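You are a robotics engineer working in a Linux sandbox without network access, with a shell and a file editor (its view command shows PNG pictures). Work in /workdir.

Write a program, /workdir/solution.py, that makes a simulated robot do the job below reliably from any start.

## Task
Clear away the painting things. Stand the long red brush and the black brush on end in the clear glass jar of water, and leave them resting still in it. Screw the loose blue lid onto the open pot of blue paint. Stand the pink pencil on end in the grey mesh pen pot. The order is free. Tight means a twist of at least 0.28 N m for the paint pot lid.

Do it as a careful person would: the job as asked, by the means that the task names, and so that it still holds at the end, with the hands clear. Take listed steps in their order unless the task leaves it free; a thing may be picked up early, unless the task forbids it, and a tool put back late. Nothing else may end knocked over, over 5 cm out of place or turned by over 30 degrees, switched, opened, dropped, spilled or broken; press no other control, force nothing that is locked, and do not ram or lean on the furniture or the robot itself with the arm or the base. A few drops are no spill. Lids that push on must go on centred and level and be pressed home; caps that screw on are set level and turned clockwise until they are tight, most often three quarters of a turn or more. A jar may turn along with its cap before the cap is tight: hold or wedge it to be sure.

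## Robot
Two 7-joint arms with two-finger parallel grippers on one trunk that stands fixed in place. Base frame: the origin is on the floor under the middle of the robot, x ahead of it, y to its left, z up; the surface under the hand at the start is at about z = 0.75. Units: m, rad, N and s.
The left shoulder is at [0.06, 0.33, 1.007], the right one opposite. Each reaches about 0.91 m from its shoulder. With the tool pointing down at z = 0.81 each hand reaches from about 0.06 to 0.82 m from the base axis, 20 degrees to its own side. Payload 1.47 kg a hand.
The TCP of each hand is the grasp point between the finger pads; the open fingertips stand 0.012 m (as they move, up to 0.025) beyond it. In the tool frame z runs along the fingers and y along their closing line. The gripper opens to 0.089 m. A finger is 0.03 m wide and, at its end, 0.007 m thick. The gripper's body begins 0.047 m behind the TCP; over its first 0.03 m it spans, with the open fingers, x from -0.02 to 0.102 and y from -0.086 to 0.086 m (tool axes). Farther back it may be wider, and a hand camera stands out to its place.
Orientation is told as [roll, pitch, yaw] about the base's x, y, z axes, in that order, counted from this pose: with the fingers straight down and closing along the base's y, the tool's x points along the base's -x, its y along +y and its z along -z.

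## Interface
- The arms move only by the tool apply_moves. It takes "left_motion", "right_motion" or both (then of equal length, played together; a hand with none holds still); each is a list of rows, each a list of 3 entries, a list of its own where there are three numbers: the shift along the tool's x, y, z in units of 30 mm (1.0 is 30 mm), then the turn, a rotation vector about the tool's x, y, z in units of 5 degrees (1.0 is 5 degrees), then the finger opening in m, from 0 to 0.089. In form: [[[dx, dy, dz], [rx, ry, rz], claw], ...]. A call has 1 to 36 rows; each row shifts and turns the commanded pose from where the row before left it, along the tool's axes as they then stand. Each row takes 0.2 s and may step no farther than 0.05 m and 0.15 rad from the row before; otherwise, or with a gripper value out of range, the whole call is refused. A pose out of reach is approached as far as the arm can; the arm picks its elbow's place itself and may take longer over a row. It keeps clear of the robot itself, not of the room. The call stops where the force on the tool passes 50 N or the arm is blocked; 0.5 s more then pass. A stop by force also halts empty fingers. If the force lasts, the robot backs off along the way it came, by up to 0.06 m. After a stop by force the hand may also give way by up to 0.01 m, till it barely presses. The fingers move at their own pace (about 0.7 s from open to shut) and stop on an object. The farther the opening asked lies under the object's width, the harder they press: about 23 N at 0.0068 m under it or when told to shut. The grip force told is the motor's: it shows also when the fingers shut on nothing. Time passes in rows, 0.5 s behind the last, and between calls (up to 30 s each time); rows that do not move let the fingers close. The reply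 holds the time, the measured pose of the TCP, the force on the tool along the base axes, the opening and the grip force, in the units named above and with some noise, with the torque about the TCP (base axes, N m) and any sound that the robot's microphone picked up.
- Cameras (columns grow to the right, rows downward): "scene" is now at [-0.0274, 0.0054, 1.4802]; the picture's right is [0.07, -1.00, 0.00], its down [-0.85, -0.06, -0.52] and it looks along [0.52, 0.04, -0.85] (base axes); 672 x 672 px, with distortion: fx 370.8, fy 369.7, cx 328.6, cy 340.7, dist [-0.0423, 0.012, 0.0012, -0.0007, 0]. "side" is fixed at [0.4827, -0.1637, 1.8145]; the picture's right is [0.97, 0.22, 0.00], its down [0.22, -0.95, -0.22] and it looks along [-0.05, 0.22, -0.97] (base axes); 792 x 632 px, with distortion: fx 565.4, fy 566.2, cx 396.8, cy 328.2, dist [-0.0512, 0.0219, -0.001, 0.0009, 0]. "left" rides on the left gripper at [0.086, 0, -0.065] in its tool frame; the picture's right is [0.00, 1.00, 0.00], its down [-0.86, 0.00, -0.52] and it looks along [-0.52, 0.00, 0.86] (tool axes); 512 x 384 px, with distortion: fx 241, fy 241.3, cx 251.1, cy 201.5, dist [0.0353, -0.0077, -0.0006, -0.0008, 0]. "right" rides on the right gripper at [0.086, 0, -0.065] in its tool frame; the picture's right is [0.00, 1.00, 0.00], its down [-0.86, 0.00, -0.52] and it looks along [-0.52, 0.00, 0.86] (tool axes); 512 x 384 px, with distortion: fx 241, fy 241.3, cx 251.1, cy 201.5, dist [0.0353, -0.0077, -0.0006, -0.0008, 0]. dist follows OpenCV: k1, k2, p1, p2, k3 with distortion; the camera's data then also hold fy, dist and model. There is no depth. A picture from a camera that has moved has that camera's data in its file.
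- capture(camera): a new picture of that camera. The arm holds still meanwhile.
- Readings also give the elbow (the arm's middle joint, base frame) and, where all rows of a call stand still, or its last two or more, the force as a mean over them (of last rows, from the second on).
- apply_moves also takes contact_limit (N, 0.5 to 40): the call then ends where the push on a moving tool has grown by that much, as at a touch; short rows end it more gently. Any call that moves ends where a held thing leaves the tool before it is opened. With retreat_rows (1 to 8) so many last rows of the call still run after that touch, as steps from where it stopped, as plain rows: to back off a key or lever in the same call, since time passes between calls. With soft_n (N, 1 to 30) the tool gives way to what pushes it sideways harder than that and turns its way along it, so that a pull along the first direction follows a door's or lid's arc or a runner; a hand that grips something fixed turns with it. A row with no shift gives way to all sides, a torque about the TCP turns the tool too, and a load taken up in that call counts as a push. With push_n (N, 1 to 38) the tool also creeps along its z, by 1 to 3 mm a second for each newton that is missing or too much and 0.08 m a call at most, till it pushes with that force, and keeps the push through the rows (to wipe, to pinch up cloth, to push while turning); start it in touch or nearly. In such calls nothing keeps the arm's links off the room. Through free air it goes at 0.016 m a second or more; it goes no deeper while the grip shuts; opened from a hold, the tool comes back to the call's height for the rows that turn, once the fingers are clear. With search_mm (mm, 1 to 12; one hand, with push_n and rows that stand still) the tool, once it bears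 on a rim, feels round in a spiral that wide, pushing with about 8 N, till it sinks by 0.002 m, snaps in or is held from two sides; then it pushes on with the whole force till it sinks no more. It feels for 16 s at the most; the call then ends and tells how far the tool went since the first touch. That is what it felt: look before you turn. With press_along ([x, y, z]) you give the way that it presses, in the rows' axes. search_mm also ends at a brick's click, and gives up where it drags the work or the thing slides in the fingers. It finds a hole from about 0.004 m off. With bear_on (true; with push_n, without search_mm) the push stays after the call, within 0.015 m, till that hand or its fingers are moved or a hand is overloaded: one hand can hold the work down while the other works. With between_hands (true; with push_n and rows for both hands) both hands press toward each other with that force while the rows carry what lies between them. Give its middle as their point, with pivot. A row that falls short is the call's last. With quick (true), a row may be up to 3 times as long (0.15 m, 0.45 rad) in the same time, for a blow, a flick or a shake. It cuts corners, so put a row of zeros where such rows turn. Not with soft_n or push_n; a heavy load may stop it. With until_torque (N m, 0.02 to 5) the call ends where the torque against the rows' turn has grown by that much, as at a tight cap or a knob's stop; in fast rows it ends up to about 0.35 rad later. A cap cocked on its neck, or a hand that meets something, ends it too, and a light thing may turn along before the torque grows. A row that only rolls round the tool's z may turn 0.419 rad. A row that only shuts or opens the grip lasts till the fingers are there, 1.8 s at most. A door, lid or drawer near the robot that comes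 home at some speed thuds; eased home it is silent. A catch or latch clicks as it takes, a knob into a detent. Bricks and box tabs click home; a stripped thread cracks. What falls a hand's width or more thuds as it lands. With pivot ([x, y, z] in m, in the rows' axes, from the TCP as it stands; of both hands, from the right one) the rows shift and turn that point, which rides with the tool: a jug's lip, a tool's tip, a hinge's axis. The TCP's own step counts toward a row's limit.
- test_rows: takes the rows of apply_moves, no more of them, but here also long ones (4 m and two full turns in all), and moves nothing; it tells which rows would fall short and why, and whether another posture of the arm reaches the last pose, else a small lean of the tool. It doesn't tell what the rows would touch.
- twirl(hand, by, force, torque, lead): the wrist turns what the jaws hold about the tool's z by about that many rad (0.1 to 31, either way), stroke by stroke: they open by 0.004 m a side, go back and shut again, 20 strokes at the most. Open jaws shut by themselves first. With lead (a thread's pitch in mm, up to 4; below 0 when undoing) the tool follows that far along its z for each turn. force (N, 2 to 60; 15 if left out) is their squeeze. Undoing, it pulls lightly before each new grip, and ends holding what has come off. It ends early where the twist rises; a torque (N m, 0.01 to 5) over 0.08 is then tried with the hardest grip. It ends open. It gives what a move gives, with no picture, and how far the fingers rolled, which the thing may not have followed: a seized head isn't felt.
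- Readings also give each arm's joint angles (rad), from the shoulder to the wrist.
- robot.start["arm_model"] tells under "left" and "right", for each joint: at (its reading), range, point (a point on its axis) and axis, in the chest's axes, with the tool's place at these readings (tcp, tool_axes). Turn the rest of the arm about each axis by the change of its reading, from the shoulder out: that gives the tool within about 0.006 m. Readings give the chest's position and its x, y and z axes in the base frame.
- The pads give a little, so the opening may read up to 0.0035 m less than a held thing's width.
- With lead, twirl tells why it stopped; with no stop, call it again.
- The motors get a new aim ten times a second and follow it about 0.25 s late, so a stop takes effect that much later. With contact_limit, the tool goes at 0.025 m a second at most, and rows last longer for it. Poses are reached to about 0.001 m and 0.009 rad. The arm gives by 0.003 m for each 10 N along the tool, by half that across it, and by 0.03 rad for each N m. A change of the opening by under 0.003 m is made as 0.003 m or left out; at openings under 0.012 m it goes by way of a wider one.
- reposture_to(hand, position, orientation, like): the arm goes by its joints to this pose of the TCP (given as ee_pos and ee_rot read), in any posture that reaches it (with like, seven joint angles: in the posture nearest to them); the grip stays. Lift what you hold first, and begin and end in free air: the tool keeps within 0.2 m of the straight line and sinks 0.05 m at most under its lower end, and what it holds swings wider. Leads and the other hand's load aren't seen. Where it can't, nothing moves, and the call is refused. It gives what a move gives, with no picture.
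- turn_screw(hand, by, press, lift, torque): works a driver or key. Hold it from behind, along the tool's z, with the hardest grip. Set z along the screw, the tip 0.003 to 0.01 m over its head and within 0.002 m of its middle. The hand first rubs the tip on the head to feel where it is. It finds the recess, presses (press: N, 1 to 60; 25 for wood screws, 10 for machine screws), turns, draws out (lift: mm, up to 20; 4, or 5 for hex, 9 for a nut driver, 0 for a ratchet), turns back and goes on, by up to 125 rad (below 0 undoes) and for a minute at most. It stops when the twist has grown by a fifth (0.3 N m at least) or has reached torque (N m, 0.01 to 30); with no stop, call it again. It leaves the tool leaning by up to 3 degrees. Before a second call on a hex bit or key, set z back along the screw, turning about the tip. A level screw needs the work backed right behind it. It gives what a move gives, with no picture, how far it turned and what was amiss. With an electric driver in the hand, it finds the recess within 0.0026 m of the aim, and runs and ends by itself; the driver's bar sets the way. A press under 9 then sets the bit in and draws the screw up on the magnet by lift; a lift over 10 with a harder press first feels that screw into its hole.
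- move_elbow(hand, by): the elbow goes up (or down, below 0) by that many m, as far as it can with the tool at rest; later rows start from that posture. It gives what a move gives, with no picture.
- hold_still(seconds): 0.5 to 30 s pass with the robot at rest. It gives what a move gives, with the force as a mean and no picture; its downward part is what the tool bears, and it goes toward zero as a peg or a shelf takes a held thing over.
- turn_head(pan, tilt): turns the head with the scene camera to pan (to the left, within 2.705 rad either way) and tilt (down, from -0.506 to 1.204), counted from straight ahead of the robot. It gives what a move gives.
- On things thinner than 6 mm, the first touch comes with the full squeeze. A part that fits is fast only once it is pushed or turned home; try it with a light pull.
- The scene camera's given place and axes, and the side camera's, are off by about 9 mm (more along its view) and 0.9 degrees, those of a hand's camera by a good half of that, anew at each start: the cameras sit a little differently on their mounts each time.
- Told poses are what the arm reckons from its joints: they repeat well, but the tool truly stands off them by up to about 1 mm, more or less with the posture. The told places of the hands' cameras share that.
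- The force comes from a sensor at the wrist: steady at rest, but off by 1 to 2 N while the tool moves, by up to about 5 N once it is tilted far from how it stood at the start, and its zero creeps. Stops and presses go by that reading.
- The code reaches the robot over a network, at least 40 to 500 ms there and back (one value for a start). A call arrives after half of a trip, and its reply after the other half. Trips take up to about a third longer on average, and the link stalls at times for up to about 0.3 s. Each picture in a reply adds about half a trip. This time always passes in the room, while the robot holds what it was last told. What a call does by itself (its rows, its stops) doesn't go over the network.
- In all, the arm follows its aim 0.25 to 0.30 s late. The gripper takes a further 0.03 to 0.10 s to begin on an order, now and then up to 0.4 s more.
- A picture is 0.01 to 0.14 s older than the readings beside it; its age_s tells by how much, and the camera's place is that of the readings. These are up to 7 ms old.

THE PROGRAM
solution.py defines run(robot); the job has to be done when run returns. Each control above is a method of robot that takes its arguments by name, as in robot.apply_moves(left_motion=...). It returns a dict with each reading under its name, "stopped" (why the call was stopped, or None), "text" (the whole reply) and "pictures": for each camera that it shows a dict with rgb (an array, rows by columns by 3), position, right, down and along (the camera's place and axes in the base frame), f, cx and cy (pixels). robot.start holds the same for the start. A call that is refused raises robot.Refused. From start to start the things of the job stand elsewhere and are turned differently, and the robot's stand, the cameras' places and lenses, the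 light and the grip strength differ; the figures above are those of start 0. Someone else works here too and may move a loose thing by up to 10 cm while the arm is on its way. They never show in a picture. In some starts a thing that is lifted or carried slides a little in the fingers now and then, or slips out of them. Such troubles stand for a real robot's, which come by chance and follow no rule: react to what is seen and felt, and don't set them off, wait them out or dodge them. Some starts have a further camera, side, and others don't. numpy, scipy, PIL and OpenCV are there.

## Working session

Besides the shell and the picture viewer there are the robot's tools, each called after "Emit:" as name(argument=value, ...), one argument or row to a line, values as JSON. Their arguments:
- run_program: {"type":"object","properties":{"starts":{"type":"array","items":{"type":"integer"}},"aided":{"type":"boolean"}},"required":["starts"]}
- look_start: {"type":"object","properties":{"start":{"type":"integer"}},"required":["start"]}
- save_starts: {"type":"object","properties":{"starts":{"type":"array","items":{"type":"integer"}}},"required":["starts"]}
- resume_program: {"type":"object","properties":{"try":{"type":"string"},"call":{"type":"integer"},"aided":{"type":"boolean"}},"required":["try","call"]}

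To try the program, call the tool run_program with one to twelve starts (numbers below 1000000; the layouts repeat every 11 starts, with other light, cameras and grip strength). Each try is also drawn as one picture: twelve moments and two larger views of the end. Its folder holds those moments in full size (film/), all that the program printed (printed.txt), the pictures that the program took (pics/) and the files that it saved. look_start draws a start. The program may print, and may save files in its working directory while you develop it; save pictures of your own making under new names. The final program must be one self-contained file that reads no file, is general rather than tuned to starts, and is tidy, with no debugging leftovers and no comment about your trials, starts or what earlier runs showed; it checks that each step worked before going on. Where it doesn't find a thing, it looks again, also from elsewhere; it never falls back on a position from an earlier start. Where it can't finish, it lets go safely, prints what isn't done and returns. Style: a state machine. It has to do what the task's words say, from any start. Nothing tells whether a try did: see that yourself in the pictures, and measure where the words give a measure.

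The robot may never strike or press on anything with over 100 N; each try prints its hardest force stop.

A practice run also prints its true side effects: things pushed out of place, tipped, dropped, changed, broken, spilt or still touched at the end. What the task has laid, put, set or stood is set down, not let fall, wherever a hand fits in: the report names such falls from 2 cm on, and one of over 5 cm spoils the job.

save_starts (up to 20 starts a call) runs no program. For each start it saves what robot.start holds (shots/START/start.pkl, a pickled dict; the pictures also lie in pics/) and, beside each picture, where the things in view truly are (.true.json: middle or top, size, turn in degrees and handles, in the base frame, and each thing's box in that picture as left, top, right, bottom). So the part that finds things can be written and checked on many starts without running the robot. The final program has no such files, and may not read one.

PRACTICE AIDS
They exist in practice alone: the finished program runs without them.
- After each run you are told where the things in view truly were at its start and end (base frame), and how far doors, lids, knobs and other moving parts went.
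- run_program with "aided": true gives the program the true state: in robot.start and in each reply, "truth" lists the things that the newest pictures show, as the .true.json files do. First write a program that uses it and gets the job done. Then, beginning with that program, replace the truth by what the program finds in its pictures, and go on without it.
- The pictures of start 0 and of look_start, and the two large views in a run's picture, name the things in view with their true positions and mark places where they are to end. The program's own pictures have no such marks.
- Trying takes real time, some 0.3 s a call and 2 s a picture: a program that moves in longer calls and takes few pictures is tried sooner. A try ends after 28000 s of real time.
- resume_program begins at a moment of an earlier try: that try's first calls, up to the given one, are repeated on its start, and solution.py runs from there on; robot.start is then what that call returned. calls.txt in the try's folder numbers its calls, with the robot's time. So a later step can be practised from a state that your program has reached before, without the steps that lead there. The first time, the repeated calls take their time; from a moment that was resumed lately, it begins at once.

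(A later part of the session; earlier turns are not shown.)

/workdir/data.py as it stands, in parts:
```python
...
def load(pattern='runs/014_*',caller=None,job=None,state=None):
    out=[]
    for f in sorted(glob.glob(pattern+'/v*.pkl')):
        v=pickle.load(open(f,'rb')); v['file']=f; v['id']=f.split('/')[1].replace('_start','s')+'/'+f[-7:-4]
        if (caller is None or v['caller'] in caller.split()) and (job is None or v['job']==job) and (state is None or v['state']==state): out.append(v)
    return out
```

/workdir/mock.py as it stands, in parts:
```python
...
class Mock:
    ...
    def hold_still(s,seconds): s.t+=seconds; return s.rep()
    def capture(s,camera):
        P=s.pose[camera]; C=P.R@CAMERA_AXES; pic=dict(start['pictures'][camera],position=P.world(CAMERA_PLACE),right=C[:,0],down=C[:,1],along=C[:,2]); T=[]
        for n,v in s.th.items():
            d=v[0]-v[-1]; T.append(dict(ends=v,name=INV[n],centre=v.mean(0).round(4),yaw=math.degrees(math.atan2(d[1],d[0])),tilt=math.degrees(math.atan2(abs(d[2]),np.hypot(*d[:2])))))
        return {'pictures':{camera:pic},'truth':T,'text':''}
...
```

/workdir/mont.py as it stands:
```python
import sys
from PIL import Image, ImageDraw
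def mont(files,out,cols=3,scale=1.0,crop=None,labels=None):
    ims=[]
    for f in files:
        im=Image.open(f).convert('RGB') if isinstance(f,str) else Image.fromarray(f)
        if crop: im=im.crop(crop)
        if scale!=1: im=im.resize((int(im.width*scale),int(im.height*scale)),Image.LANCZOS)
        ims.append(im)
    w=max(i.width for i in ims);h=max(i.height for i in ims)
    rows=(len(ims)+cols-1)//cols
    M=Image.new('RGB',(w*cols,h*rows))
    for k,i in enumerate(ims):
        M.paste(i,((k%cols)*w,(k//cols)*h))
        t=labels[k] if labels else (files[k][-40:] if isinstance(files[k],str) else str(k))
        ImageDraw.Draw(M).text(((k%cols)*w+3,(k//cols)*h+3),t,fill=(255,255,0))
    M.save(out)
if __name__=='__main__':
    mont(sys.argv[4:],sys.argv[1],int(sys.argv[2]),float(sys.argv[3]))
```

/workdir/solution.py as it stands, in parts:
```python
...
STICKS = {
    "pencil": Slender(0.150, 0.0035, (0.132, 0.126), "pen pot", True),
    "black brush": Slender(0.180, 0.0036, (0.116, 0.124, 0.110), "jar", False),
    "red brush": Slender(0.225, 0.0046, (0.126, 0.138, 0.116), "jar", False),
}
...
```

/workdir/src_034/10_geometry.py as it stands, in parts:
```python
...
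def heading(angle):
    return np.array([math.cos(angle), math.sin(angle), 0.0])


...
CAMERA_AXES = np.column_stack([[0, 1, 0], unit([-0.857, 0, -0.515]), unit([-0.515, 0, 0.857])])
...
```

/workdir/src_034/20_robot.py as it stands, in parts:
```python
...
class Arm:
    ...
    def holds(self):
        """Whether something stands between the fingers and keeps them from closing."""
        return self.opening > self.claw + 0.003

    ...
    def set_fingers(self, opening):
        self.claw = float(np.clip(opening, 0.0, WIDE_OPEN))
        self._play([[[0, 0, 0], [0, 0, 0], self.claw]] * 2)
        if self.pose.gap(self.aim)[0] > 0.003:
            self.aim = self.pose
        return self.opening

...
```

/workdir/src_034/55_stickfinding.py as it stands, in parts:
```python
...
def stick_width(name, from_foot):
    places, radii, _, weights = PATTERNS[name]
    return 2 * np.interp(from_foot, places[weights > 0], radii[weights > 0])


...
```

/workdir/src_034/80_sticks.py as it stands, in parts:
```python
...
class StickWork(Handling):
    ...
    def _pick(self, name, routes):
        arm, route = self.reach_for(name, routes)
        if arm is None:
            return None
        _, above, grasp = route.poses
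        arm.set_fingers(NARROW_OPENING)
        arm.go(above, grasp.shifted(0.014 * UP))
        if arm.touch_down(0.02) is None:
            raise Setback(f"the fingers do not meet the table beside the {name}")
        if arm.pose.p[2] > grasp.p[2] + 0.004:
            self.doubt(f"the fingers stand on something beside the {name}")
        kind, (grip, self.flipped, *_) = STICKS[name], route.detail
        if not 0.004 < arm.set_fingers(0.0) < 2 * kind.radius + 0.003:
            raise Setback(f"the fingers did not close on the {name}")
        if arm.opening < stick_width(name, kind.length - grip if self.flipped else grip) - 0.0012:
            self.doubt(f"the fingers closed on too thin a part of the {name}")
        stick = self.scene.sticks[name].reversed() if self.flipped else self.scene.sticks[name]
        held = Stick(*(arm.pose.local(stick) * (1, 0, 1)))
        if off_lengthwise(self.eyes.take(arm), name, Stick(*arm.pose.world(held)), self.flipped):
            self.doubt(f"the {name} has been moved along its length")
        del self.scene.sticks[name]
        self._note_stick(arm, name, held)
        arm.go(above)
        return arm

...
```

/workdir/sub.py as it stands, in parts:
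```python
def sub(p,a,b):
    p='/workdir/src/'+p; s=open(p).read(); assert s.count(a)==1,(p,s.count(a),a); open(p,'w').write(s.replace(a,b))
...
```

```bash
cd /workdir && sed -n 1,30p src/55_stickfinding.py; python3 - <<'E'
import importlib.util, numpy as np
spec=importlib.util.spec_from_file_location('s','solution.py'); s=importlib.util.module_from_spec(spec); spec.loader.exec_module(s)
for n,k in s.STICKS.items():
    g=np.arange(0.02,k.length-0.015,0.015)
    print(n,[(round(x,3),round(1e3*s.stick_width(n,x),1)) for x in g])
    print('  flipped',[(round(k.length-x,3),round(1e3*s.stick_width(n,k.length-x),1)) for x in g])
E
cat exp/trace.py
```

```text
# ----------------------------------------------------------------------- finding sticks

SHADES = {"pink": (0.03, 0.09, 0.42), "red": (-0.5, -0.43, 0.41), "black": (-0.88, 0.31, 0.01),
          "metal": (-0.15, 0.29, 0.0), "hair": (-0.47, -0.34, -0.04)}
Pattern = namedtuple("Pattern", "places radii shades weights")


def pattern(name, parts):
    """Probes along a stick's parts, and past its ends, where nothing like its handle may be.

    A part has a start and an end (shares of the length), a radius at each (shares of the largest) and a shade."""
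    length, radius = STICKS[name].length, STICKS[name].radius
    rows = [(place * length, size * radius, *SHADES[shade], 1.0) for start, end, first, last, shade in parts
            for place, size in np.linspace((start, first), (end, last), 1 + math.ceil((end - start) * length / 0.005))]
    rows += [(place, *rows[-1][1:5], -1.0) for past in (0.003, 0.008, 0.014) for place in (-past, length + past)]
    rows = np.array(rows)
    return Pattern(rows[:, 0], rows[:, 1], rows[:, 2:5] / SHADE_SPREAD, rows[:, 5] / np.sum(rows[:, 5] > 0))


def brush_parts(handle):
    return ((0.04, 0.10, 0.4, 0.6, "hair"), (0.125, 0.24, 0.6, 0.72, "metal"),
            (0.26, 0.39, 0.8, 1.0, handle), (0.415, 0.99, 1.0, 0.42, handle))


PATTERNS = {
    "pencil": pattern("pencil", ((0.013, 0.027, 0.15, 0.2, "pink"), (0.127, 0.987, 1.0, 1.0, "pink"))),
    "black brush": pattern("black brush", brush_parts("black")),
    "red brush": pattern("red brush", brush_parts("red")),
}

pencil [(np.float64(0.02), np.float64(7.0)), (np.float64(0.035), np.float64(7.0)), (np.float64(0.05), np.float64(7.0)), (np.float64(0.065), np.float64(7.0)), (np.float64(0.08), np.float64(7.0)), (np.float64(0.095), np.float64(7.0)), (np.float64(0.11), np.float64(7.0)), (np.float64(0.125), np.float64(7.0))]
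  flipped [(np.float64(0.13), np.float64(7.0)), (np.float64(0.115), np.float64(7.0)), (np.float64(0.1), np.float64(7.0)), (np.float64(0.085), np.float64(7.0)), (np.float64(0.07), np.float64(7.0)), (np.float64(0.055), np.float64(7.0)), (np.float64(0.04), np.float64(7.0)), (np.float64(0.025), np.float64(7.0))]
black brush [(np.float64(0.02), np.float64(4.3)), (np.float64(0.035), np.float64(4.8)), (np.float64(0.05), np.float64(6.0)), (np.float64(0.065), np.float64(6.9)), (np.float64(0.08), np.float64(7.0)), (np.float64(0.095), np.float64(6.4)), (np.float64(0.11), np.float64(5.8)), (np.float64(0.125), np.float64(5.2)), (np.float64(0.14), np.float64(4.6)), (np.float64(0.155), np.float64(4.0))]
  flipped [(np.float64(0.16), np.float64(3.8)), (np.float64(0.145), np.float64(4.4)), (np.float64(0.13), np.float64(5.0)), (np.float64(0.115), np.float64(5.6)), (np.float64(0.1), np.float64(6.2)), (np.float64(0.085), np.float64(6.8)), (np.float64(0.07), np.float64(7.2)), (np.float64(0.055), np.float64(6.3)), (np.float64(0.04), np.float64(5.1)), (np.float64(0.025), np.float64(4.4))]
red brush [(np.float64(0.02), np.float64(5.2)), (np.float64(0.035), np.float64(5.8)), (np.float64(0.05), np.float64(6.5)), (np.float64(0.065), np.float64(7.8)), (np.float64(0.08), np.float64(8.7)), (np.float64(0.095), np.float64(9.1)), (np.float64(0.11), np.float64(8.5)), (np.float64(0.125), np.float64(7.9)), (np.float64(0.14), np.float64(7.3)), (np.float64(0.155), np.float64(6.7)), (np.float64(0.17), np.float64(6.0)), (np.float64(0.185), np.float64(5.4)), (np.float64(0.2), np.float64(4.8))]
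  flipped [(np.float64(0.205), np.float64(4.6)), (np.float64(0.19), np.float64(5.2)), (np.float64(0.175), np.float64(5.8)), (np.float64(0.16), np.float64(6.5)), (np.float64(0.145), np.float64(7.1)), (np.float64(0.13), np.float64(7.7)), (np.float64(0.115), np.float64(8.3)), (np.float64(0.1), np.float64(8.9)), (np.float64(0.085), np.float64(9.0)), (np.float64(0.07), np.float64(8.1)), (np.float64(0.055), np.float64(6.8)), (np.float64(0.04), np.float64(6.0)), (np.float64(0.025), np.float64(5.5))]

# ---- dev: logging and saving of views
import pickle, time, builtins, traceback
np.set_printoptions(precision=4, suppress=True, linewidth=160)
NAMES={'art brush':'red brush','paste brush':'black brush','coloured pencil':'pencil','rinsing jar':'jar','pen pot':'pen pot','paint pot':'pot','paint pot lid':'lid'}
LOG=open('log.txt','w'); DEV={'n':0,'state':'','body':None}
def log(*a): print('%6.1f'%DEV['body'].readings['time'],*a,file=LOG,flush=True)
def truths(rep):
    return {NAMES[t['name']]:t for t in rep.get('truth',[]) if t['name'] in NAMES and not (t['name']=='coloured pencil' and t['centre'][0]>0.85)}
class Tap:
    def __init__(s,r): s.r=r; s.last=None; s.calls=0
    def __getattr__(s,k):
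        v=getattr(s.r,k)
        if k in('start','Refused'): return v
        def f(**kw):
            s.calls+=1
            try: rep=v(**kw)
            except s.r.Refused as e: log('   refused',k,str(e)[:200]); raise
            if k=='capture': s.last=rep
            if rep.get('stopped') and 'as much as was asked' not in rep['stopped']: log('   stopped',k,s.calls,rep['stopped'][:160])
            if k=='test_rows' and 'fall short' in rep['text']: log('   short',rep['text'][:200])
            for l in rep.get('text','').split('\n'):
                if 'sound' in l.lower() or 'heard' in l.lower(): log('   sound',s.calls,l[:160])
            return rep
        return f
_vi=View.__init__
def vinit(self,picture,correction,robot_balls): _vi(self,picture,correction,robot_balls); self.robot_balls=robot_balls
View.__init__=vinit
_take=Eyes.take
def take(self,arm):
    v=_take(self,arm); rep=self.body.robot.last; v.truth=truths(rep); v.n=DEV['n']; DEV['n']+=1
    caller=traceback.extract_stack(limit=2)[0].name
    d=dict(picture=rep['pictures'][arm.name],truth=v.truth,all=rep.get('truth'),hand=arm.name,state=DEV['state'],caller=caller,balls=v.robot_balls,correction=self.corrections.get(arm.name),
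        arms={a.name:dict(p=a.pose.p,R=a.pose.R,opening=a.opening,load=a.load and (a.load.name,np.array(a.load.place))) for a in self.body.arms.values()},
        rounds=dict(self.scene.rounds),sticks={k:np.array(s) for k,s in self.scene.sticks.items()},job=DEV.get('job'))
    pickle.dump(d,open('v%03d.pkl'%v.n,'wb')); log('   view',v.n,arm.name,caller,'call',self.body.robot.calls)
    return v
Eyes.take=take
def wrap_state(name):
    f=getattr(ClearAway,name)
    def g(self):
        DEV['state']=name; DEV['job']=self.job; log(name.upper(),self.job,'call',self.robot.calls,'cpu %.0f'%time.process_time())
        try: return f(self)
        except Exception as e: log('!!',repr(e)); raise
    setattr(ClearAway,name,g)
for s in State:
    if s.name!='DONE': wrap_state(s.name.lower())
_begin=Planner.try_to_begin
def begin(self,plans):
    st=traceback.extract_stack(limit=3); what=st[1].name if st[1].name!='begin' else st[0].name
    try: p=_begin(self,plans)
    except Setback: log('   cut',what); raise
    if p is None:
        log('   noplan',what,len(plans),[round(float(self.room(q.arm,q.postures[:1])[0]),3) for q in plans[:6]],plans and self.room(plans[0].arm,plans[0].arm.posture[None]))
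    elif what not in('_try_to_park','look_down'): log('   plan',what,p.arm.name,'n',len(plans),'rank',[id(q) for q in plans].index(id(p)),'cost %.2f route %.2f'%(p.cost,p.route.cost),np.array(p.route.detail) if p.route.detail is not None and what!='turn_over' else p.route.poses[0].p)
    return p
Planner.try_to_begin=begin
def mm(x): return np.round(1e3*np.asarray(x),1)
def wrap(name,tell):
    f=globals()[name]
    def g(*a,**k):
        r=f(*a,**k); t=tell(r,*a,**k)
        if t: log('      ',name,t)
        return r
    globals()[name]=g
def t_lid(r,view,guess,face):
    t=view.truth.get('lid'); p=view.truth.get('pot')
    return 'none' if r is None else 'z %.1f tilt %.1f from guess %s'%(1e3*(r.centre[2]-TABLE),np.degrees(r.tilt),mm(r.centre-guess))+(' err %s lid-pot true %s'%(mm(r.centre-t['centre']-0.006*UP),mm(np.subtract(t['centre'],p['centre'])[:2])) if t and p else '')
wrap('fit_lid',t_lid)
def t_held(r,view,name,tool,guess,flipped):
    t=view.truth.get(name)
    return 'none' if r is None else '%.2f foot-guess %s'%(r.score,mm(r.place.foot-guess.foot))+(' err %s'%mm(r.place.middle-tool.local(t['centre'])) if t else '')
wrap('find_held',t_held)
def t_stand(r,views,name,xy):
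    if DEV['state']!='check_stick': return
    t=views[0].truth.get(name) or views[-1].truth.get(name)
    return 'none' if r is None else '%.2f %s'%(r.score,[round(float(standing_match([v],name,r.place.foot[None],r.place.direction[None])[0]),2) for v in views])+(' err %s'%mm(r.place.middle-t['centre']) if t else '')
wrap('find_standing',t_stand)
wrap('fit_mount',lambda r,*a: 'none' if r is None else '%s %s'%(mm(r[:3]),np.round(np.degrees(r[3:]),2)))
def tell(sc): return ' '.join('%s %s'%(n,np.round(x,3)) for n,x in sc.rounds.items())+' | '+' '.join('%s %s%s'%(n,np.round(s.middle[:2],3),'UP' if s.stands else '') for n,s in sc.sticks.items())
_survey=Eyes.survey
def survey(self): _survey(self); log('   scene',tell(self.scene))
Eyes.survey=survey
_refresh=Eyes.refresh
def refresh(self,view,needed=None):
    a=dict(self.scene.rounds); b=dict(self.scene.sticks); r=_refresh(self,view,needed)
    o=['%s %s'%(n,mm(x-a[n])) for n,x in self.scene.rounds.items() if n==needed or np.linalg.norm(x-a[n])>.008]+['%s %s'%(n,mm(s.foot-b[n].foot)) for n,s in self.scene.sticks.items() if n==needed or np.linalg.norm(s.foot-b[n].foot)>.012]
    log('       refresh',needed,r,*o); return r
Eyes.refresh=refresh
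_td=Arm.touch_down
def td(self,depth,force=1.5):
    c=self.robot.calls; z=self.pose.p[2]; r=_td(self,depth,force); log('       touch','sank',mm(z-self.pose.p[2]),'calls',self.robot.calls-c,'F',self.read('contact_force'),'at',None if r is None else mm(r)[:2]); return r
Arm.touch_down=td
def run(robot):
    m=ClearAway(Tap(robot)); DEV['body']=m.body; DEV['m']=m; m.run(); log('END cpu %.0f'%time.process_time())
_wa=Arm.wrench_about
def wa(self,point):
    r=_wa(self,point)
    if DEV['state']=='tighten': DEV.setdefault('tw',[]).append(r[1,2])
    return r
Arm.wrench_about=wa
_tt=LidWork._turn_till_tight
def tt(self,*a):
    DEV['tw']=[]
    try: return _tt(self,*a)
    finally: log('       twist',len(DEV['tw'])//2,'turner',np.round(DEV['tw'][::2][-12:],2),'holder',np.round(DEV['tw'][1::2][-12:],2))
LidWork._turn_till_tight=tt
_ft=Handling.feel_table
def ft(self,arm):
    _ft(self,arm); log('       sag',arm.name,mm(arm.sag),'at',arm.pose.p)
Handling.feel_table=ft
```

```bash
cd /workdir && cat > solution.py <<'E'
def run(robot):
    s = robot.start
    print({k: s[k] for k in ("time", "right_opening", "right_grasp_force", "right_ee_pos", "right_ee_rot")})
    robot.capture(camera="right")
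E
```

```text
(no output)
```

Emit:
resume_program(
  try="035_start94",
  call=231,
)

```text
start 94: the program ran to its end; ended at 425 s after 1 calls; force stops 0; side effects: paste brush is still touched; picture: runs/036_start94/film.png
truly, at the start (base frame, m): art brush middle [0.656, 0.194, 0.755], turned -4.0 degrees; rinsing jar middle [0.533, -0.192, 0.794], turned 69.0 degrees; paste brush middle [0.517, -0.507, 0.754], turned -15.0 degrees; paint pot middle [0.529, -0.029, 0.775], turned 31.0 degrees; coloured pencil middle [0.752, -0.223, 0.753], turned 66.0 degrees; pen pot middle [0.607, -0.412, 0.799], turned 81.0 degrees; paint pot lid middle [0.55, 0.1, 0.756], turned -90.0 degrees
truly, at the end (base frame, m): art brush middle [0.656, 0.194, 0.755], turned -4.0 degrees; rinsing jar middle [0.533, -0.192, 0.794], turned 69.0 degrees; paste brush middle [0.58, -0.456, 0.753], turned -1.0 degrees; paint pot middle [0.534, -0.031, 0.775], turned 17.0 degrees; coloured pencil middle [0.614, -0.406, 0.815], turned -123.0 degrees; pen pot middle [0.607, -0.412, 0.799], turned 81.0 degrees; paper swim ring middle [0.73, -0.385, 0.75], its own corners [[0.719, -0.374, 0.75], [0.719, -0.396, 0.75], [0.741, -0.396, 0.75], [0.741, -0.375, 0.75]], 100% lying open; paper swim ring middle [0.735, -0.315, 0.75], its own corners [[0.724, -0.304, 0.75], [0.724, -0.326, 0.75], [0.746, -0.326, 0.75], [0.746, -0.304, 0.75]], 100% lying open; wooden parasol stand middle [0.8, -0.345, 0.763], turned -90.0 degrees; foam base board middle [0.795, -0.6, 0.752], turned -88.0 degrees; paint pot lid middle [0.534, -0.031, 0.798], turned 29.0 degrees; hot glue rod middle [0.947, -0.502, 0.868], slid to 0.0 (shut 0.0, open 0.045)
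truly, parts that move: black binder clip jaw turns from 0 (shut) to 38 (open) degrees: -0 at the start, -0 to -0 on the way, -0 at the end; black binder clip upper wire turns from 0 (shut) to 160 (open) degrees: -0 at the start, -0 to -0 on the way, -0 at the end; black binder clip lower wire turns from 0 (shut) to 160 (open) degrees: -0 at the start, -0 to -0 on the way, -0 at the end; hot glue rod slides from 0 (shut) to 45 (open) mm: 0 at the start, 0 to 0 on the way, 0 at the end; glue gun switch slides from 0 (shut) to 8 (open) mm: 0 at the start, 0 to 0 on the way, 0 at the end
{'time': 424.5, 'right_opening': 0.0044, 'right_grasp_force': 19.0, 'right_ee_pos': [0.5161, -0.4576, 0.7747], 'right_ee_rot': [0.002, -0.002, -0.007]}
```

Emit:
resume_program(
  try="035_start94",
  call=323,
)

```text
start 94: the program ran to its end; ended at 622 s after 1 calls; force stops 0; side effects: paste brush is still touched; picture: runs/037_start94/film.png
truly, at the start (base frame, m): art brush middle [0.656, 0.194, 0.755], turned -4.0 degrees; rinsing jar middle [0.533, -0.192, 0.794], turned 69.0 degrees; paste brush middle [0.517, -0.507, 0.754], turned -15.0 degrees; paint pot middle [0.529, -0.029, 0.775], turned 31.0 degrees; coloured pencil middle [0.752, -0.223, 0.753], turned 66.0 degrees; pen pot middle [0.607, -0.412, 0.799], turned 81.0 degrees; paint pot lid middle [0.55, 0.1, 0.756], turned -90.0 degrees
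truly, at the end (base frame, m): art brush middle [0.528, -0.22, 0.851], turned 79.0 degrees; rinsing jar middle [0.533, -0.192, 0.794], turned 69.0 degrees; paste brush middle [0.555, -0.295, 0.754], turned 29.0 degrees; paint pot middle [0.534, -0.031, 0.775], turned 17.0 degrees; coloured pencil middle [0.614, -0.406, 0.815], turned -123.0 degrees; pen pot middle [0.607, -0.412, 0.799], turned 81.0 degrees; paper swim ring middle [0.73, -0.385, 0.75], its own corners [[0.719, -0.374, 0.75], [0.719, -0.396, 0.75], [0.741, -0.396, 0.75], [0.741, -0.375, 0.75]], 100% lying open; paper swim ring middle [0.735, -0.315, 0.75], its own corners [[0.724, -0.304, 0.75], [0.724, -0.326, 0.75], [0.746, -0.326, 0.75], [0.746, -0.304, 0.75]], 100% lying open; paint pot lid middle [0.534, -0.031, 0.798], turned 29.0 degrees; wooden parasol stand middle [0.8, -0.345, 0.763], turned -90.0 degrees; foam base board middle [0.795, -0.6, 0.752], turned -88.0 degrees; paper swim ring middle [0.843, -0.102, 0.75], its own corners [[0.832, -0.091, 0.75], [0.832, -0.113, 0.75], [0.854, -0.113, 0.75], [0.854, -0.091, 0.75]], 100% lying open; paper air bed middle [0.846, -0.098, 0.75], its own corners [[0.83, -0.094, 0.75], [0.836, -0.112, 0.75], [0.866, -0.101, 0.75], [0.86, -0.084, 0.75]], 100% lying open
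truly, parts that move: hot glue rod slides from 0 (shut) to 45 (open) mm: 0 at the start, 0 to 0 on the way, 0 at the end; black binder clip upper wire turns from 0 (shut) to 160 (open) degrees: -0 at the start, -0 to -0 on the way, -0 at the end; black binder clip jaw turns from 0 (shut) to 38 (open) degrees: -0 at the start, -0 to -0 on the way, -0 at the end; black binder clip lower wire turns from 0 (shut) to 160 (open) degrees: -0 at the start, -0 to -0 on the way, -0 at the end
{'time': 621.6, 'right_opening': 0.0036, 'right_grasp_force': 18.7, 'right_ee_pos': [0.4931, -0.3335, 0.7749], 'right_ee_rot': [0.0, 0.0, -2.599]}
```

```bash
cd /workdir && cp final_c.py solution.py && ls runs | tail -4
```

```text
035_start98
035_start99
036_start94
037_start94
```

```bash
cd /workdir && cat > solution.py <<'E'
def run(robot):
    s = robot.start
    print({k: s[k] for k in ("time", "right_opening", "right_grasp_force")})
    print([robot.hold_still(seconds=0.5)["right_opening"] for _ in range(25)])
E
grep -n "holds()" src/*.py
```

```text
src/70_handling.py:105:            arm.set_fingers(max(arm.claw, arm.opening + 0.012 * arm.holds()))
src/75_lid.py:105:        if not giver.holds():
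src/75_lid.py:146:        disc = fit_lid(view, arm.pose.world(arm.load.place), LID_IN_FINGERS) if arm.holds() else None
src/75_lid.py:186:        if not arm.holds():
src/75_lid.py:350:            if not holder.holds():
src/80_sticks.py:70:        if not arm.holds():
src/90_machine.py:169:            if not arm.holds():
src/90_machine.py:187:            if arm.load and arm.holds():
```

Emit:
resume_program(
  try="035_start94",
  call=323,
)

```text
start 94: the program ran to its end; ended at 653 s after 25 calls; force stops 0; side effects: paste brush is still touched; picture: runs/038_start94/film.png
truly, at the start (base frame, m): art brush middle [0.656, 0.194, 0.755], turned -4.0 degrees; rinsing jar middle [0.533, -0.192, 0.794], turned 69.0 degrees; paste brush middle [0.517, -0.507, 0.754], turned -15.0 degrees; paint pot middle [0.529, -0.029, 0.775], turned 31.0 degrees; coloured pencil middle [0.752, -0.223, 0.753], turned 66.0 degrees; pen pot middle [0.607, -0.412, 0.799], turned 81.0 degrees; paint pot lid middle [0.55, 0.1, 0.756], turned -90.0 degrees
truly, at the end (base frame, m): art brush middle [0.528, -0.22, 0.851], turned 79.0 degrees; rinsing jar middle [0.533, -0.192, 0.794], turned 69.0 degrees; paste brush middle [0.555, -0.295, 0.753], turned 30.0 degrees; paint pot middle [0.534, -0.031, 0.775], turned 17.0 degrees; coloured pencil middle [0.614, -0.406, 0.815], turned -123.0 degrees; pen pot middle [0.607, -0.412, 0.799], turned 81.0 degrees; paper swim ring middle [0.73, -0.385, 0.75], its own corners [[0.719, -0.374, 0.75], [0.719, -0.396, 0.75], [0.741, -0.396, 0.75], [0.741, -0.375, 0.75]], 100% lying open; paper swim ring middle [0.735, -0.315, 0.75], its own corners [[0.724, -0.304, 0.75], [0.724, -0.326, 0.75], [0.746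, -0.326, 0.75], [0.746, -0.304, 0.75]], 100% lying open; paint pot lid middle [0.534, -0.031, 0.798], turned 29.0 degrees; wooden parasol stand middle [0.8, -0.345, 0.763], turned -90.0 degrees; foam base board middle [0.795, -0.6, 0.752], turned -88.0 degrees; paper swim ring middle [0.843, -0.102, 0.75], its own corners [[0.832, -0.091, 0.75], [0.832, -0.113, 0.75], [0.854, -0.113, 0.75], [0.854, -0.091, 0.75]], 100% lying open; paper air bed middle [0.846, -0.098, 0.75], its own corners [[0.83, -0.094, 0.75], [0.836, -0.112, 0.75], [0.866, -0.101, 0.75], [0.86, -0.084, 0.75]], 100% lying open
{'time': 621.6, 'right_opening': 0.0036, 'right_grasp_force': 18.7}
[0.0036, 0.0036, 0.0036, 0.0036, 0.0036, 0.0036, 0.0036, 0.0036, 0.0036, 0.0036, 0.0036, 0.0036, 0.0036, 0.0036, 0.0036, 0.0036, 0.0036, 0.0036, 0.0036, 0.0036, 0.0036, 0.0036, 0.0036, 0.0036, 0.0036]
```

Emit:
resume_program(
  try="035_start94",
  call=191,
)

```text
start 94: the program ran to its end; ended at 348 s after 25 calls; force stops 0; side effects: none; picture: runs/039_start94/film.png
truly, at the start (base frame, m): art brush middle [0.656, 0.194, 0.755], turned -4.0 degrees; rinsing jar middle [0.533, -0.192, 0.794], turned 69.0 degrees; paste brush middle [0.517, -0.507, 0.754], turned -15.0 degrees; paint pot middle [0.529, -0.029, 0.775], turned 31.0 degrees; coloured pencil middle [0.752, -0.223, 0.753], turned 66.0 degrees; pen pot middle [0.607, -0.412, 0.799], turned 81.0 degrees; paint pot lid middle [0.55, 0.1, 0.756], turned -90.0 degrees
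truly, at the end (base frame, m): art brush middle [0.656, 0.194, 0.755], turned -4.0 degrees; rinsing jar middle [0.533, -0.192, 0.794], turned 69.0 degrees; paste brush middle [0.58, -0.457, 0.753], turned -1.0 degrees; paint pot middle [0.534, -0.031, 0.775], turned 17.0 degrees; coloured pencil middle [0.614, -0.406, 0.815], turned -123.0 degrees; pen pot middle [0.607, -0.412, 0.799], turned 81.0 degrees; paper swim ring middle [0.73, -0.385, 0.75], its own corners [[0.719, -0.374, 0.75], [0.719, -0.396, 0.75], [0.741, -0.396, 0.75], [0.741, -0.375, 0.75]], 100% lying open; paper swim ring middle [0.735, -0.315, 0.75], its own corners [[0.724, -0.304, 0.75], [0.724, -0.326, 0.75], [0.746, -0.326, 0.75], [0.746, -0.304, 0.75]], 100% lying open; foam base board middle [0.795, -0.6, 0.752], turned -88.0 degrees; wooden parasol stand middle [0.8, -0.345, 0.763], turned -90.0 degrees
truly, parts that move: black binder clip jaw turns from 0 (shut) to 38 (open) degrees: -0 at the start, -0 to -0 on the way, -0 at the end; black binder clip upper wire turns from 0 (shut) to 160 (open) degrees: -0 at the start, -0 to -0 on the way, -0 at the end; black binder clip lower wire turns from 0 (shut) to 160 (open) degrees: -0 at the start, -0 to -0 on the way, -0 at the end; hot glue rod slides from 0 (shut) to 45 (open) mm: 0 at the start, 0 to 0 on the way, 0 at the end; glue gun switch slides from 0 (shut) to 8 (open) mm: 0 at the start, 0 to 0 on the way, 0 at the end
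{'time': 316.5, 'right_opening': 0.0, 'right_grasp_force': 17.2}
[0.0, 0.0, 0.0, 0.0, 0.0, 0.0, 0.0, 0.0, 0.0, 0.0, 0.0, 0.0, 0.0, 0.0, 0.0, 0.0, 0.0, 0.0, 0.0, 0.0, 0.0, 0.0, 0.0, 0.0, 0.0]
```

```bash
cd /workdir && cp final_c.py solution.py
```

```text
(no output)
```

```bash
cd /workdir && python3 - <<'E'
from sub import *
sub('20_robot.py','return self.opening > self.claw + 0.003','return self.opening > self.claw + 0.002')
sub('80_sticks.py','''        if not 0.004 < arm.set_fingers(0.0) < 2 * kind.radius + 0.003:
''','''        if arm.set_fingers(0.0) > 2 * kind.radius + 0.003 or not arm.holds():
''')
E
./build.sh; sed -n 620,700p solution.py; awk '{print}' runs/035_start97/calls.txt | sed -n 150,260p | tr '\n' ';'; ls runs/035_start97/pics | grep png | tr '\n' ' '
```

```text
2201 solution.py
        x, y, z = arm.kinematics.forward(path)[2].T
        return (x.min() < min(x[0], x[-1], NEAR_EDGE) - 0.02 or z.max() > max(z[0], z[-1]) + 0.16
                or np.abs(y).max() > max(abs(y[0]), abs(y[-1]), 0.5) + 0.03)

    def travel(self, plan, over_table=False):
        """Takes the arm to the start of the plan's route. Returns False if no way is free."""
        arm, goal = plan.arm, plan.postures[0]
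        if self.room(arm, goal[None], bounds=0.88)[0] < 0.008:
            return False
        for way in self._ways(arm, goal):
            if over_table and self._strays(arm, [arm.posture] + way):
                continue
            if all(self._leg_is_free(arm, a, b) for a, b in zip([arm.posture] + way, way)):
                return all(arm.swing(via) for via in way[:-1]) and arm.swing(goal, plan.route.poses[0])
        return False

    def try_to_begin(self, plans):
        """Travels to the start of the best plan that the robot agrees to. Returns that plan, or None.

        What the hand holds is carried over the table and no higher than need be, if there is such a way."""
        for choosy, plan in itertools.product((True, False), plans[:8]):
            arm, poses = plan.arm, plan.route.poses
            if self.travel(plan, choosy and arm.load is not None) and (len(poses) < 2 or arm.reaches(*poses[1:])):
                return plan
        return None

    def begin(self, plans, what):
        plan = self.try_to_begin(plans)
        if plan is None:
            raise Setback(f"found no way to {what}")
        return plan

    def _try_to_park(self, arm):
        place = np.array([0.34, 0.50 * arm.side, TABLE + 0.33])
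        routes = [Route(0.0, [Pose(place, tool_axes(-UP, heading(angle)))], None) for angle in around(45)]
        return np.linalg.norm(arm.pose.p - place) < 0.01 or self.try_to_begin(self.plans(arm, routes))

    def park(self, arm):
        """Puts the arm out of the way, high at its own side. If the other arm bars the way, that one goes first."""
        if not (self._try_to_park(arm) or self._try_to_park(self.body.other(arm)) and self._try_to_park(arm)):
            raise Setback(f"found no way to park the {arm.name} arm")


# ----------------------------------------------------------------------------- pictures

Sighting = namedtuple("Sighting", "score place")
Tint = namedtuple("Tint", "mask image")
COARSE = 4
# A shade tells how much lighter, bluer and pinker than the wood something is; so much it varies on one thing.
SHADE_SPREAD = np.array([0.3, 0.13, 0.08])
GLARE = np.array([0.6, 0.45, 0.0]) / SHADE_SPREAD
SHADOW = np.array([-0.8, -0.15, 0.0]) / SHADE_SPREAD


class View:
    """A picture from a hand's camera, its colours told relative to the wood of the table."""

    def __init__(self, picture, correction, robot_balls):
        self.focal = np.array([picture["f"], picture.get("fy", picture["f"])])
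        self.centre = np.array([picture["cx"], picture["cy"]])
        self.distortion = np.array(picture.get("dist", np.zeros(5)), float)
        axes = np.column_stack([picture["right"], picture["down"], picture["along"]])
        self.told = Pose(np.array(picture["position"]), Rotation.from_matrix(axes).as_matrix())
        self.camera = corrected(self.told, correction)
        colour = cv2.GaussianBlur(np.asarray(picture["rgb"], np.float32), (0, 0), 0.6)
        self.size = np.array(colour.shape[1::-1])
        self.grid = np.moveaxis(np.mgrid[:self.size[1]:COARSE, :self.size[0]:COARSE][::-1], 0, -1) + COARSE // 2
        self.robot_depth = ball_depth(self.camera.p, self.rays(self.grid), robot_balls)
        logs = np.log(colour + 8.0)
        red, green, blue = np.moveaxis(logs - self._wood(logs), 2, 0)
        shades = np.dstack([(red + green + blue) / 3, blue - red, 0.55 * red - green + 0.45 * blue])
        self.shades = (shades / SHADE_SPREAD).astype(np.float32)
        light, cool, rosy = np.moveaxis(cv2.GaussianBlur(shades, (0, 0), 0.9), 2, 0)
        blueness = (colour[..., 2] - colour[..., 0]) / 100
        self.saturation = 100 * blueness / (colour[..., 2] + colour[..., 0] + 16)
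        self.shaded_paint = (0.45 * colour[..., 2] - colour[..., 0]) / 60
        self.tints = {
            "paint": Tint((cool > 0.72) | (blueness > 0.45), blueness),
            "grey": Tint((np.abs(cool - 0.5) < 0.25) & (np.abs(rosy) < 0.05), cool / 0.3),
            "water": Tint((np.abs(cool - 0.35) < 0.3) & (rosy < -0.008), (cool - 10 * rosy - 0.2 * light) / 0.4),
        }
150 214.6 s reposture_to;151 216.6 s reposture_to;152 217.6 s reposture_to;153 217.7 s test_rows;154 221.8 s reposture_to;155 221.8 s capture;156 222.4 s test_rows;157 223.2 s apply_moves;158 228.6 s apply_moves;159 230.6 s apply_moves;160 230.7 s capture;161 232.1 s apply_moves;162 233.5 s apply_moves;163 234.9 s apply_moves;164 236.5 s apply_moves;165 238.6 s hold_still;166 238.7 s capture;167 238.8 s capture;168 241.4 s hold_still;169 241.5 s capture;170 241.7 s capture;171 244.9 s reposture_to;172 246.7 s reposture_to;173 246.8 s test_rows;174 246.9 s capture;175 249.4 s apply_moves;176 251.0 s apply_moves;177 252.2 s apply_moves;178 255.5 s apply_moves;179 256.8 s apply_moves;180 258.2 s apply_moves;181 258.3 s capture;182 259.8 s apply_moves;183 263.4 s reposture_to;184 264.5 s reposture_to;185 264.6 s test_rows;186 268.6 s reposture_to;187 268.7 s capture;188 269.2 s test_rows;189 270.2 s apply_moves;190 270.3 s capture;191 272.7 s reposture_to;192 275.0 s apply_moves;193 276.0 s apply_moves;194 278.2 s apply_moves;195 280.9 s reposture_to;196 281.0 s test_rows;197 281.1 s capture;198 287.8 s apply_moves;199 289.0 s apply_moves;200 290.4 s apply_moves;201 292.1 s apply_moves;202 294.8 s reposture_to;203 297.0 s reposture_to;204 297.1 s capture;205 298.8 s reposture_to;206 298.9 s capture;207 301.4 s reposture_to;208 303.6 s reposture_to;209 303.7 s capture;210 306.0 s reposture_to;211 306.1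 s capture;212 314.0 s reposture_to;213 314.1 s test_rows;214 314.2 s capture;215 316.5 s apply_moves;216 318.3 s apply_moves;217 319.5 s apply_moves;218 322.9 s apply_moves;219 324.1 s apply_moves;220 325.6 s apply_moves;221 325.7 s capture;222 328.0 s apply_moves;223 333.3 s reposture_to;224 334.2 s reposture_to;225 334.3 s test_rows;226 338.9 s reposture_to;227 339.0 s capture;228 339.6 s test_rows;229 340.4 s apply_moves;230 345.2 s apply_moves;231 347.0 s apply_moves;232 347.1 s capture;233 348.4 s apply_moves;234 349.6 s apply_moves;235 350.9 s apply_moves;236 352.5 s apply_moves;237 354.6 s hold_still;238 354.7 s capture;239 354.9 s capture;240 357.3 s hold_still;241 357.4 s capture;242 357.6 s capture;243 360.7 s reposture_to;244 364.6 s reposture_to;245 364.7 s test_rows;246 364.8 s capture;247 366.9 s apply_moves;248 368.5 s apply_moves;249 369.7 s apply_moves;250 373.0 s apply_moves;251 374.2 s apply_moves;252 375.6 s apply_moves;253 375.7 s capture;254 377.2 s apply_moves;255 382.5 s reposture_to;256 384.4 s reposture_to;257 384.5 s test_rows;258 388.2 s reposture_to;259 388.3 s capture;260 388.7 s test_rows;000_left.png 000_right.png 000_scene.png 000_side.png 004_left.png 008_left.png 011_left.png 013_left.png 015_left.png 018_left.png 022_right.png 026_right.png 028_right.png 031_right.png 033_right.png 036_right.png 040_left.png 042_left.png 046_right.png 048_right.png 053_right.png 067_left.png 079_left.png 080_left.png 089_left.png 100_left.png 107_left.png 117_right.png 123_right.png 163_right.png 168_right.png 176_right.png 183_left.png 189_left.png 196_left.png 197_right.png 199_left.png 200_right.png 204_right.png 212_right.png 219_left.png 222_left.png 230_right.png 238_left.png 240_left.png 243_right.png 245_right.png 249_right.png 256_right.png 263_left.png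 268_left.png 275_left.png 276_right.png 278_left.png 279_right.png 283_left.png 291_left.png 297_right.png 303_right.png 309_left.png 310_right.png 312_left.png 313_right.png 317_left.png 319_left.png 322_right.png 324_right.png 
```

View /workdir/runs/035_start97/film.png

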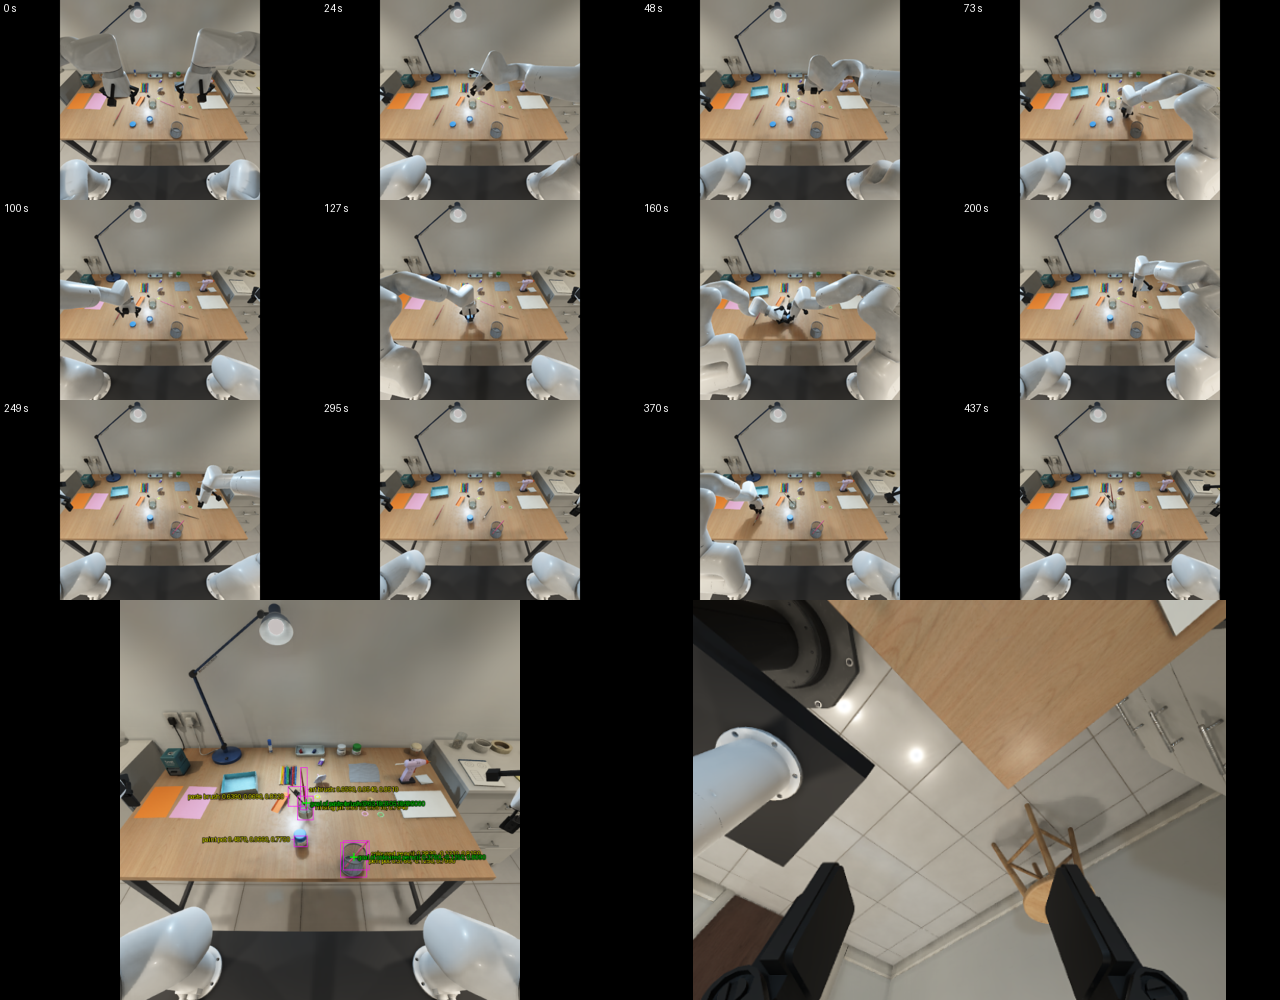

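```bash
cd /workdir && p=runs/035_start97/pics && python3 mont.py v/a.png 2 1.4 $p/212_right.png $p/219_left.png $p/222_left.png $p/230_right.png
```

```text
(no output)
```

View /workdir/v/a.png

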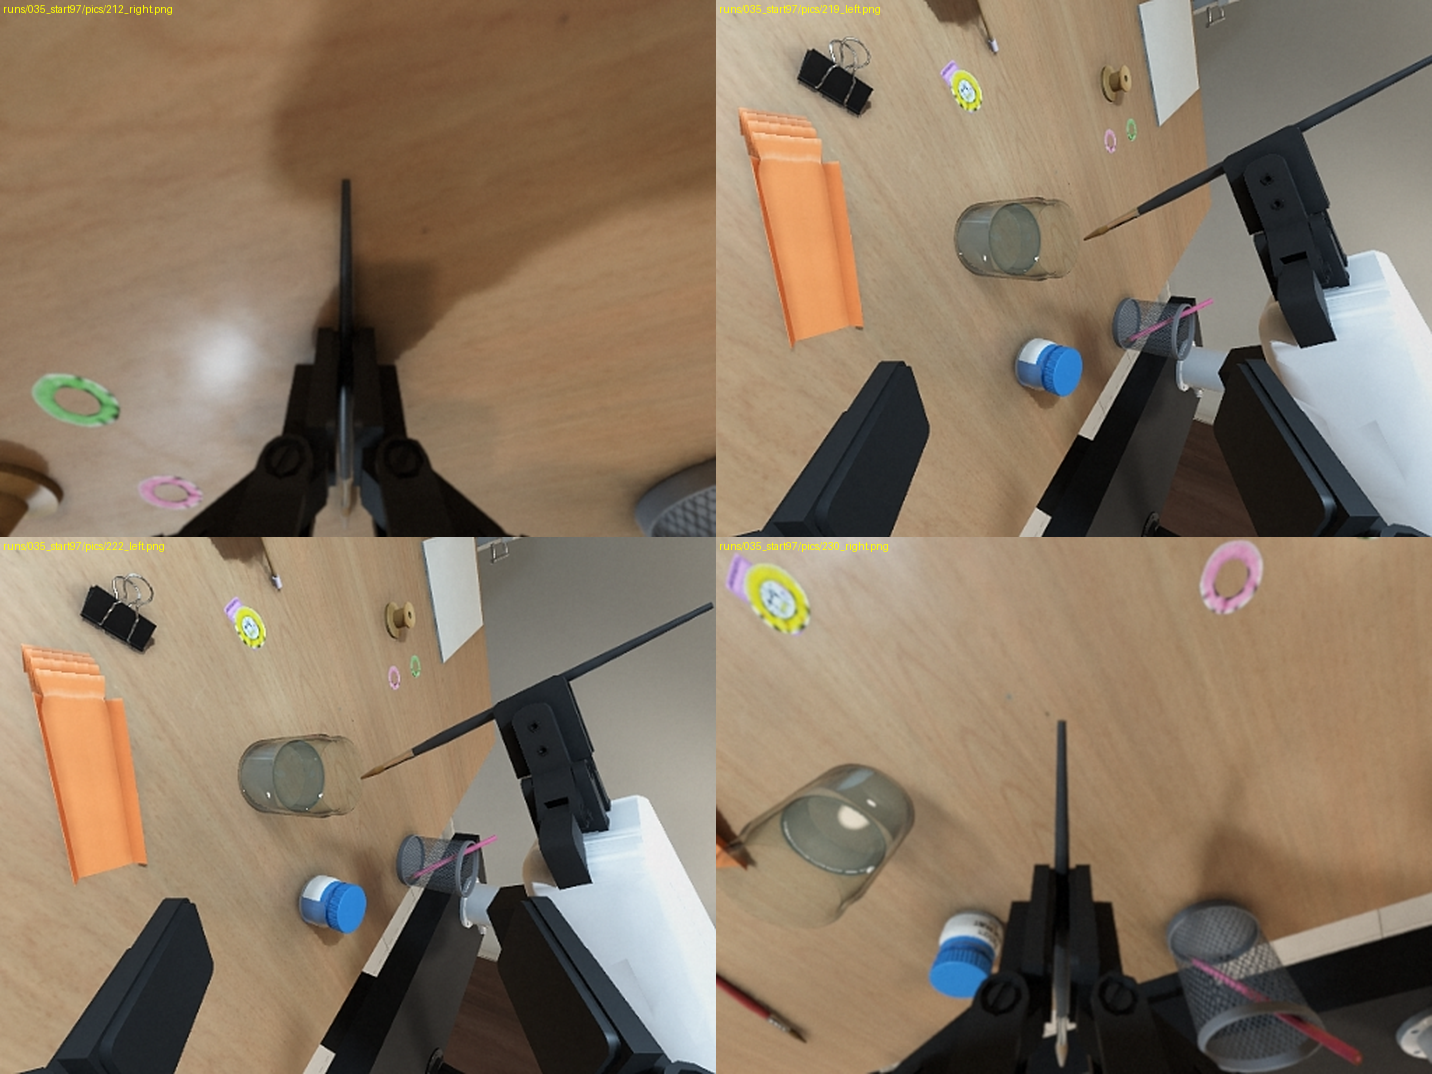

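```bash
cd /workdir && python3 - <<'E'
import json, numpy as np, importlib.util
spec=importlib.util.spec_from_file_location('s','solution.py'); s=importlib.util.module_from_spec(spec); spec.loader.exec_module(s)
for n in ('204','212'):
    j=json.load(open(f'runs/035_start97/pics/{n}_right.json'))
    R=np.column_stack([j['right'],j['down'],j['along']])@s.CAMERA_AXES.T
    tcp=np.array(j['position'])-R@s.CAMERA_PLACE
    d=s.heading(np.radians(71)); foot=np.array([0.531,-0.249,0.754])+0.09*d
    print(n,tcp.round(4),R[:,0].round(3),'grip from foot',((foot-tcp)@d).round(4),'aside',np.cross(d,tcp-foot)[2].round(4))
E
grep -n -A22 "^def off_lengthwise" solution.py;  p=runs/035_start97/pics && python3 mont.py v/a.png 2 1.4 $p/204_right.png $p/249_right.png $p/212_right.png $p/256_right.png
```

```text
204 [ 0.5155 -0.2995  0.9248] [-0.332 -0.943 -0.005] grip from foot 0.1428 aside -0.0018
212 [ 0.5225 -0.2726  0.7749] [-0.333 -0.943 -0.004] grip from foot 0.1151 aside 0.0003
1130:def off_lengthwise(view, name, stick, flipped):
1131-    """Whether the picture shows the stick well away from that place, along its own line."""
1132-    offsets, aside = np.arange(-0.12, 0.121, 0.002), np.cross(UP, stick.direction)
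1133-    feet, directions = stick.point(offsets), np.tile(stick.direction, (len(offsets), 1))
1134-    scores = np.max([stick_match(view, name, feet + by * aside, directions, flipped)
1135-                     for by in (-0.0015, 0.0, 0.0015)], axis=0)
1136-    return scores.max() > 0.08 + max(0.02, scores[np.abs(offsets) < 0.011].max())
1137-
1138-
1139-def find_held(view, name, tool, guess, flipped, least=0.17):
1140-    """The stick between the fingers of the hand at that pose, in its tool frame, or None. It may have slid."""
1141-    def held(rows):
1142-        directions = np.column_stack([np.cos(rows[:, 0]), np.zeros(len(rows)), np.sin(rows[:, 0])])
1143-        return np.outer(rows[:, 1], UP) - rows[:, 2:] * directions, directions
1144-
1145-    def match(rows):
1146-        feet, directions = held(rows)
1147-        return (stick_match(view, name, tool.world(feet), directions @ tool.R.T, flipped)
1148-                - 0.5 * np.linalg.norm(feet - guess.foot, axis=1))
1149-
1150-    grip = -guess.foot[0] / guess.direction[0]
1151-    rows = np.array([(angle, depth, grip) for angle in np.radians(np.arange(-60, 61, 1.5))
1152-                     for depth in np.arange(0.0, 0.029, 0.002)])
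```

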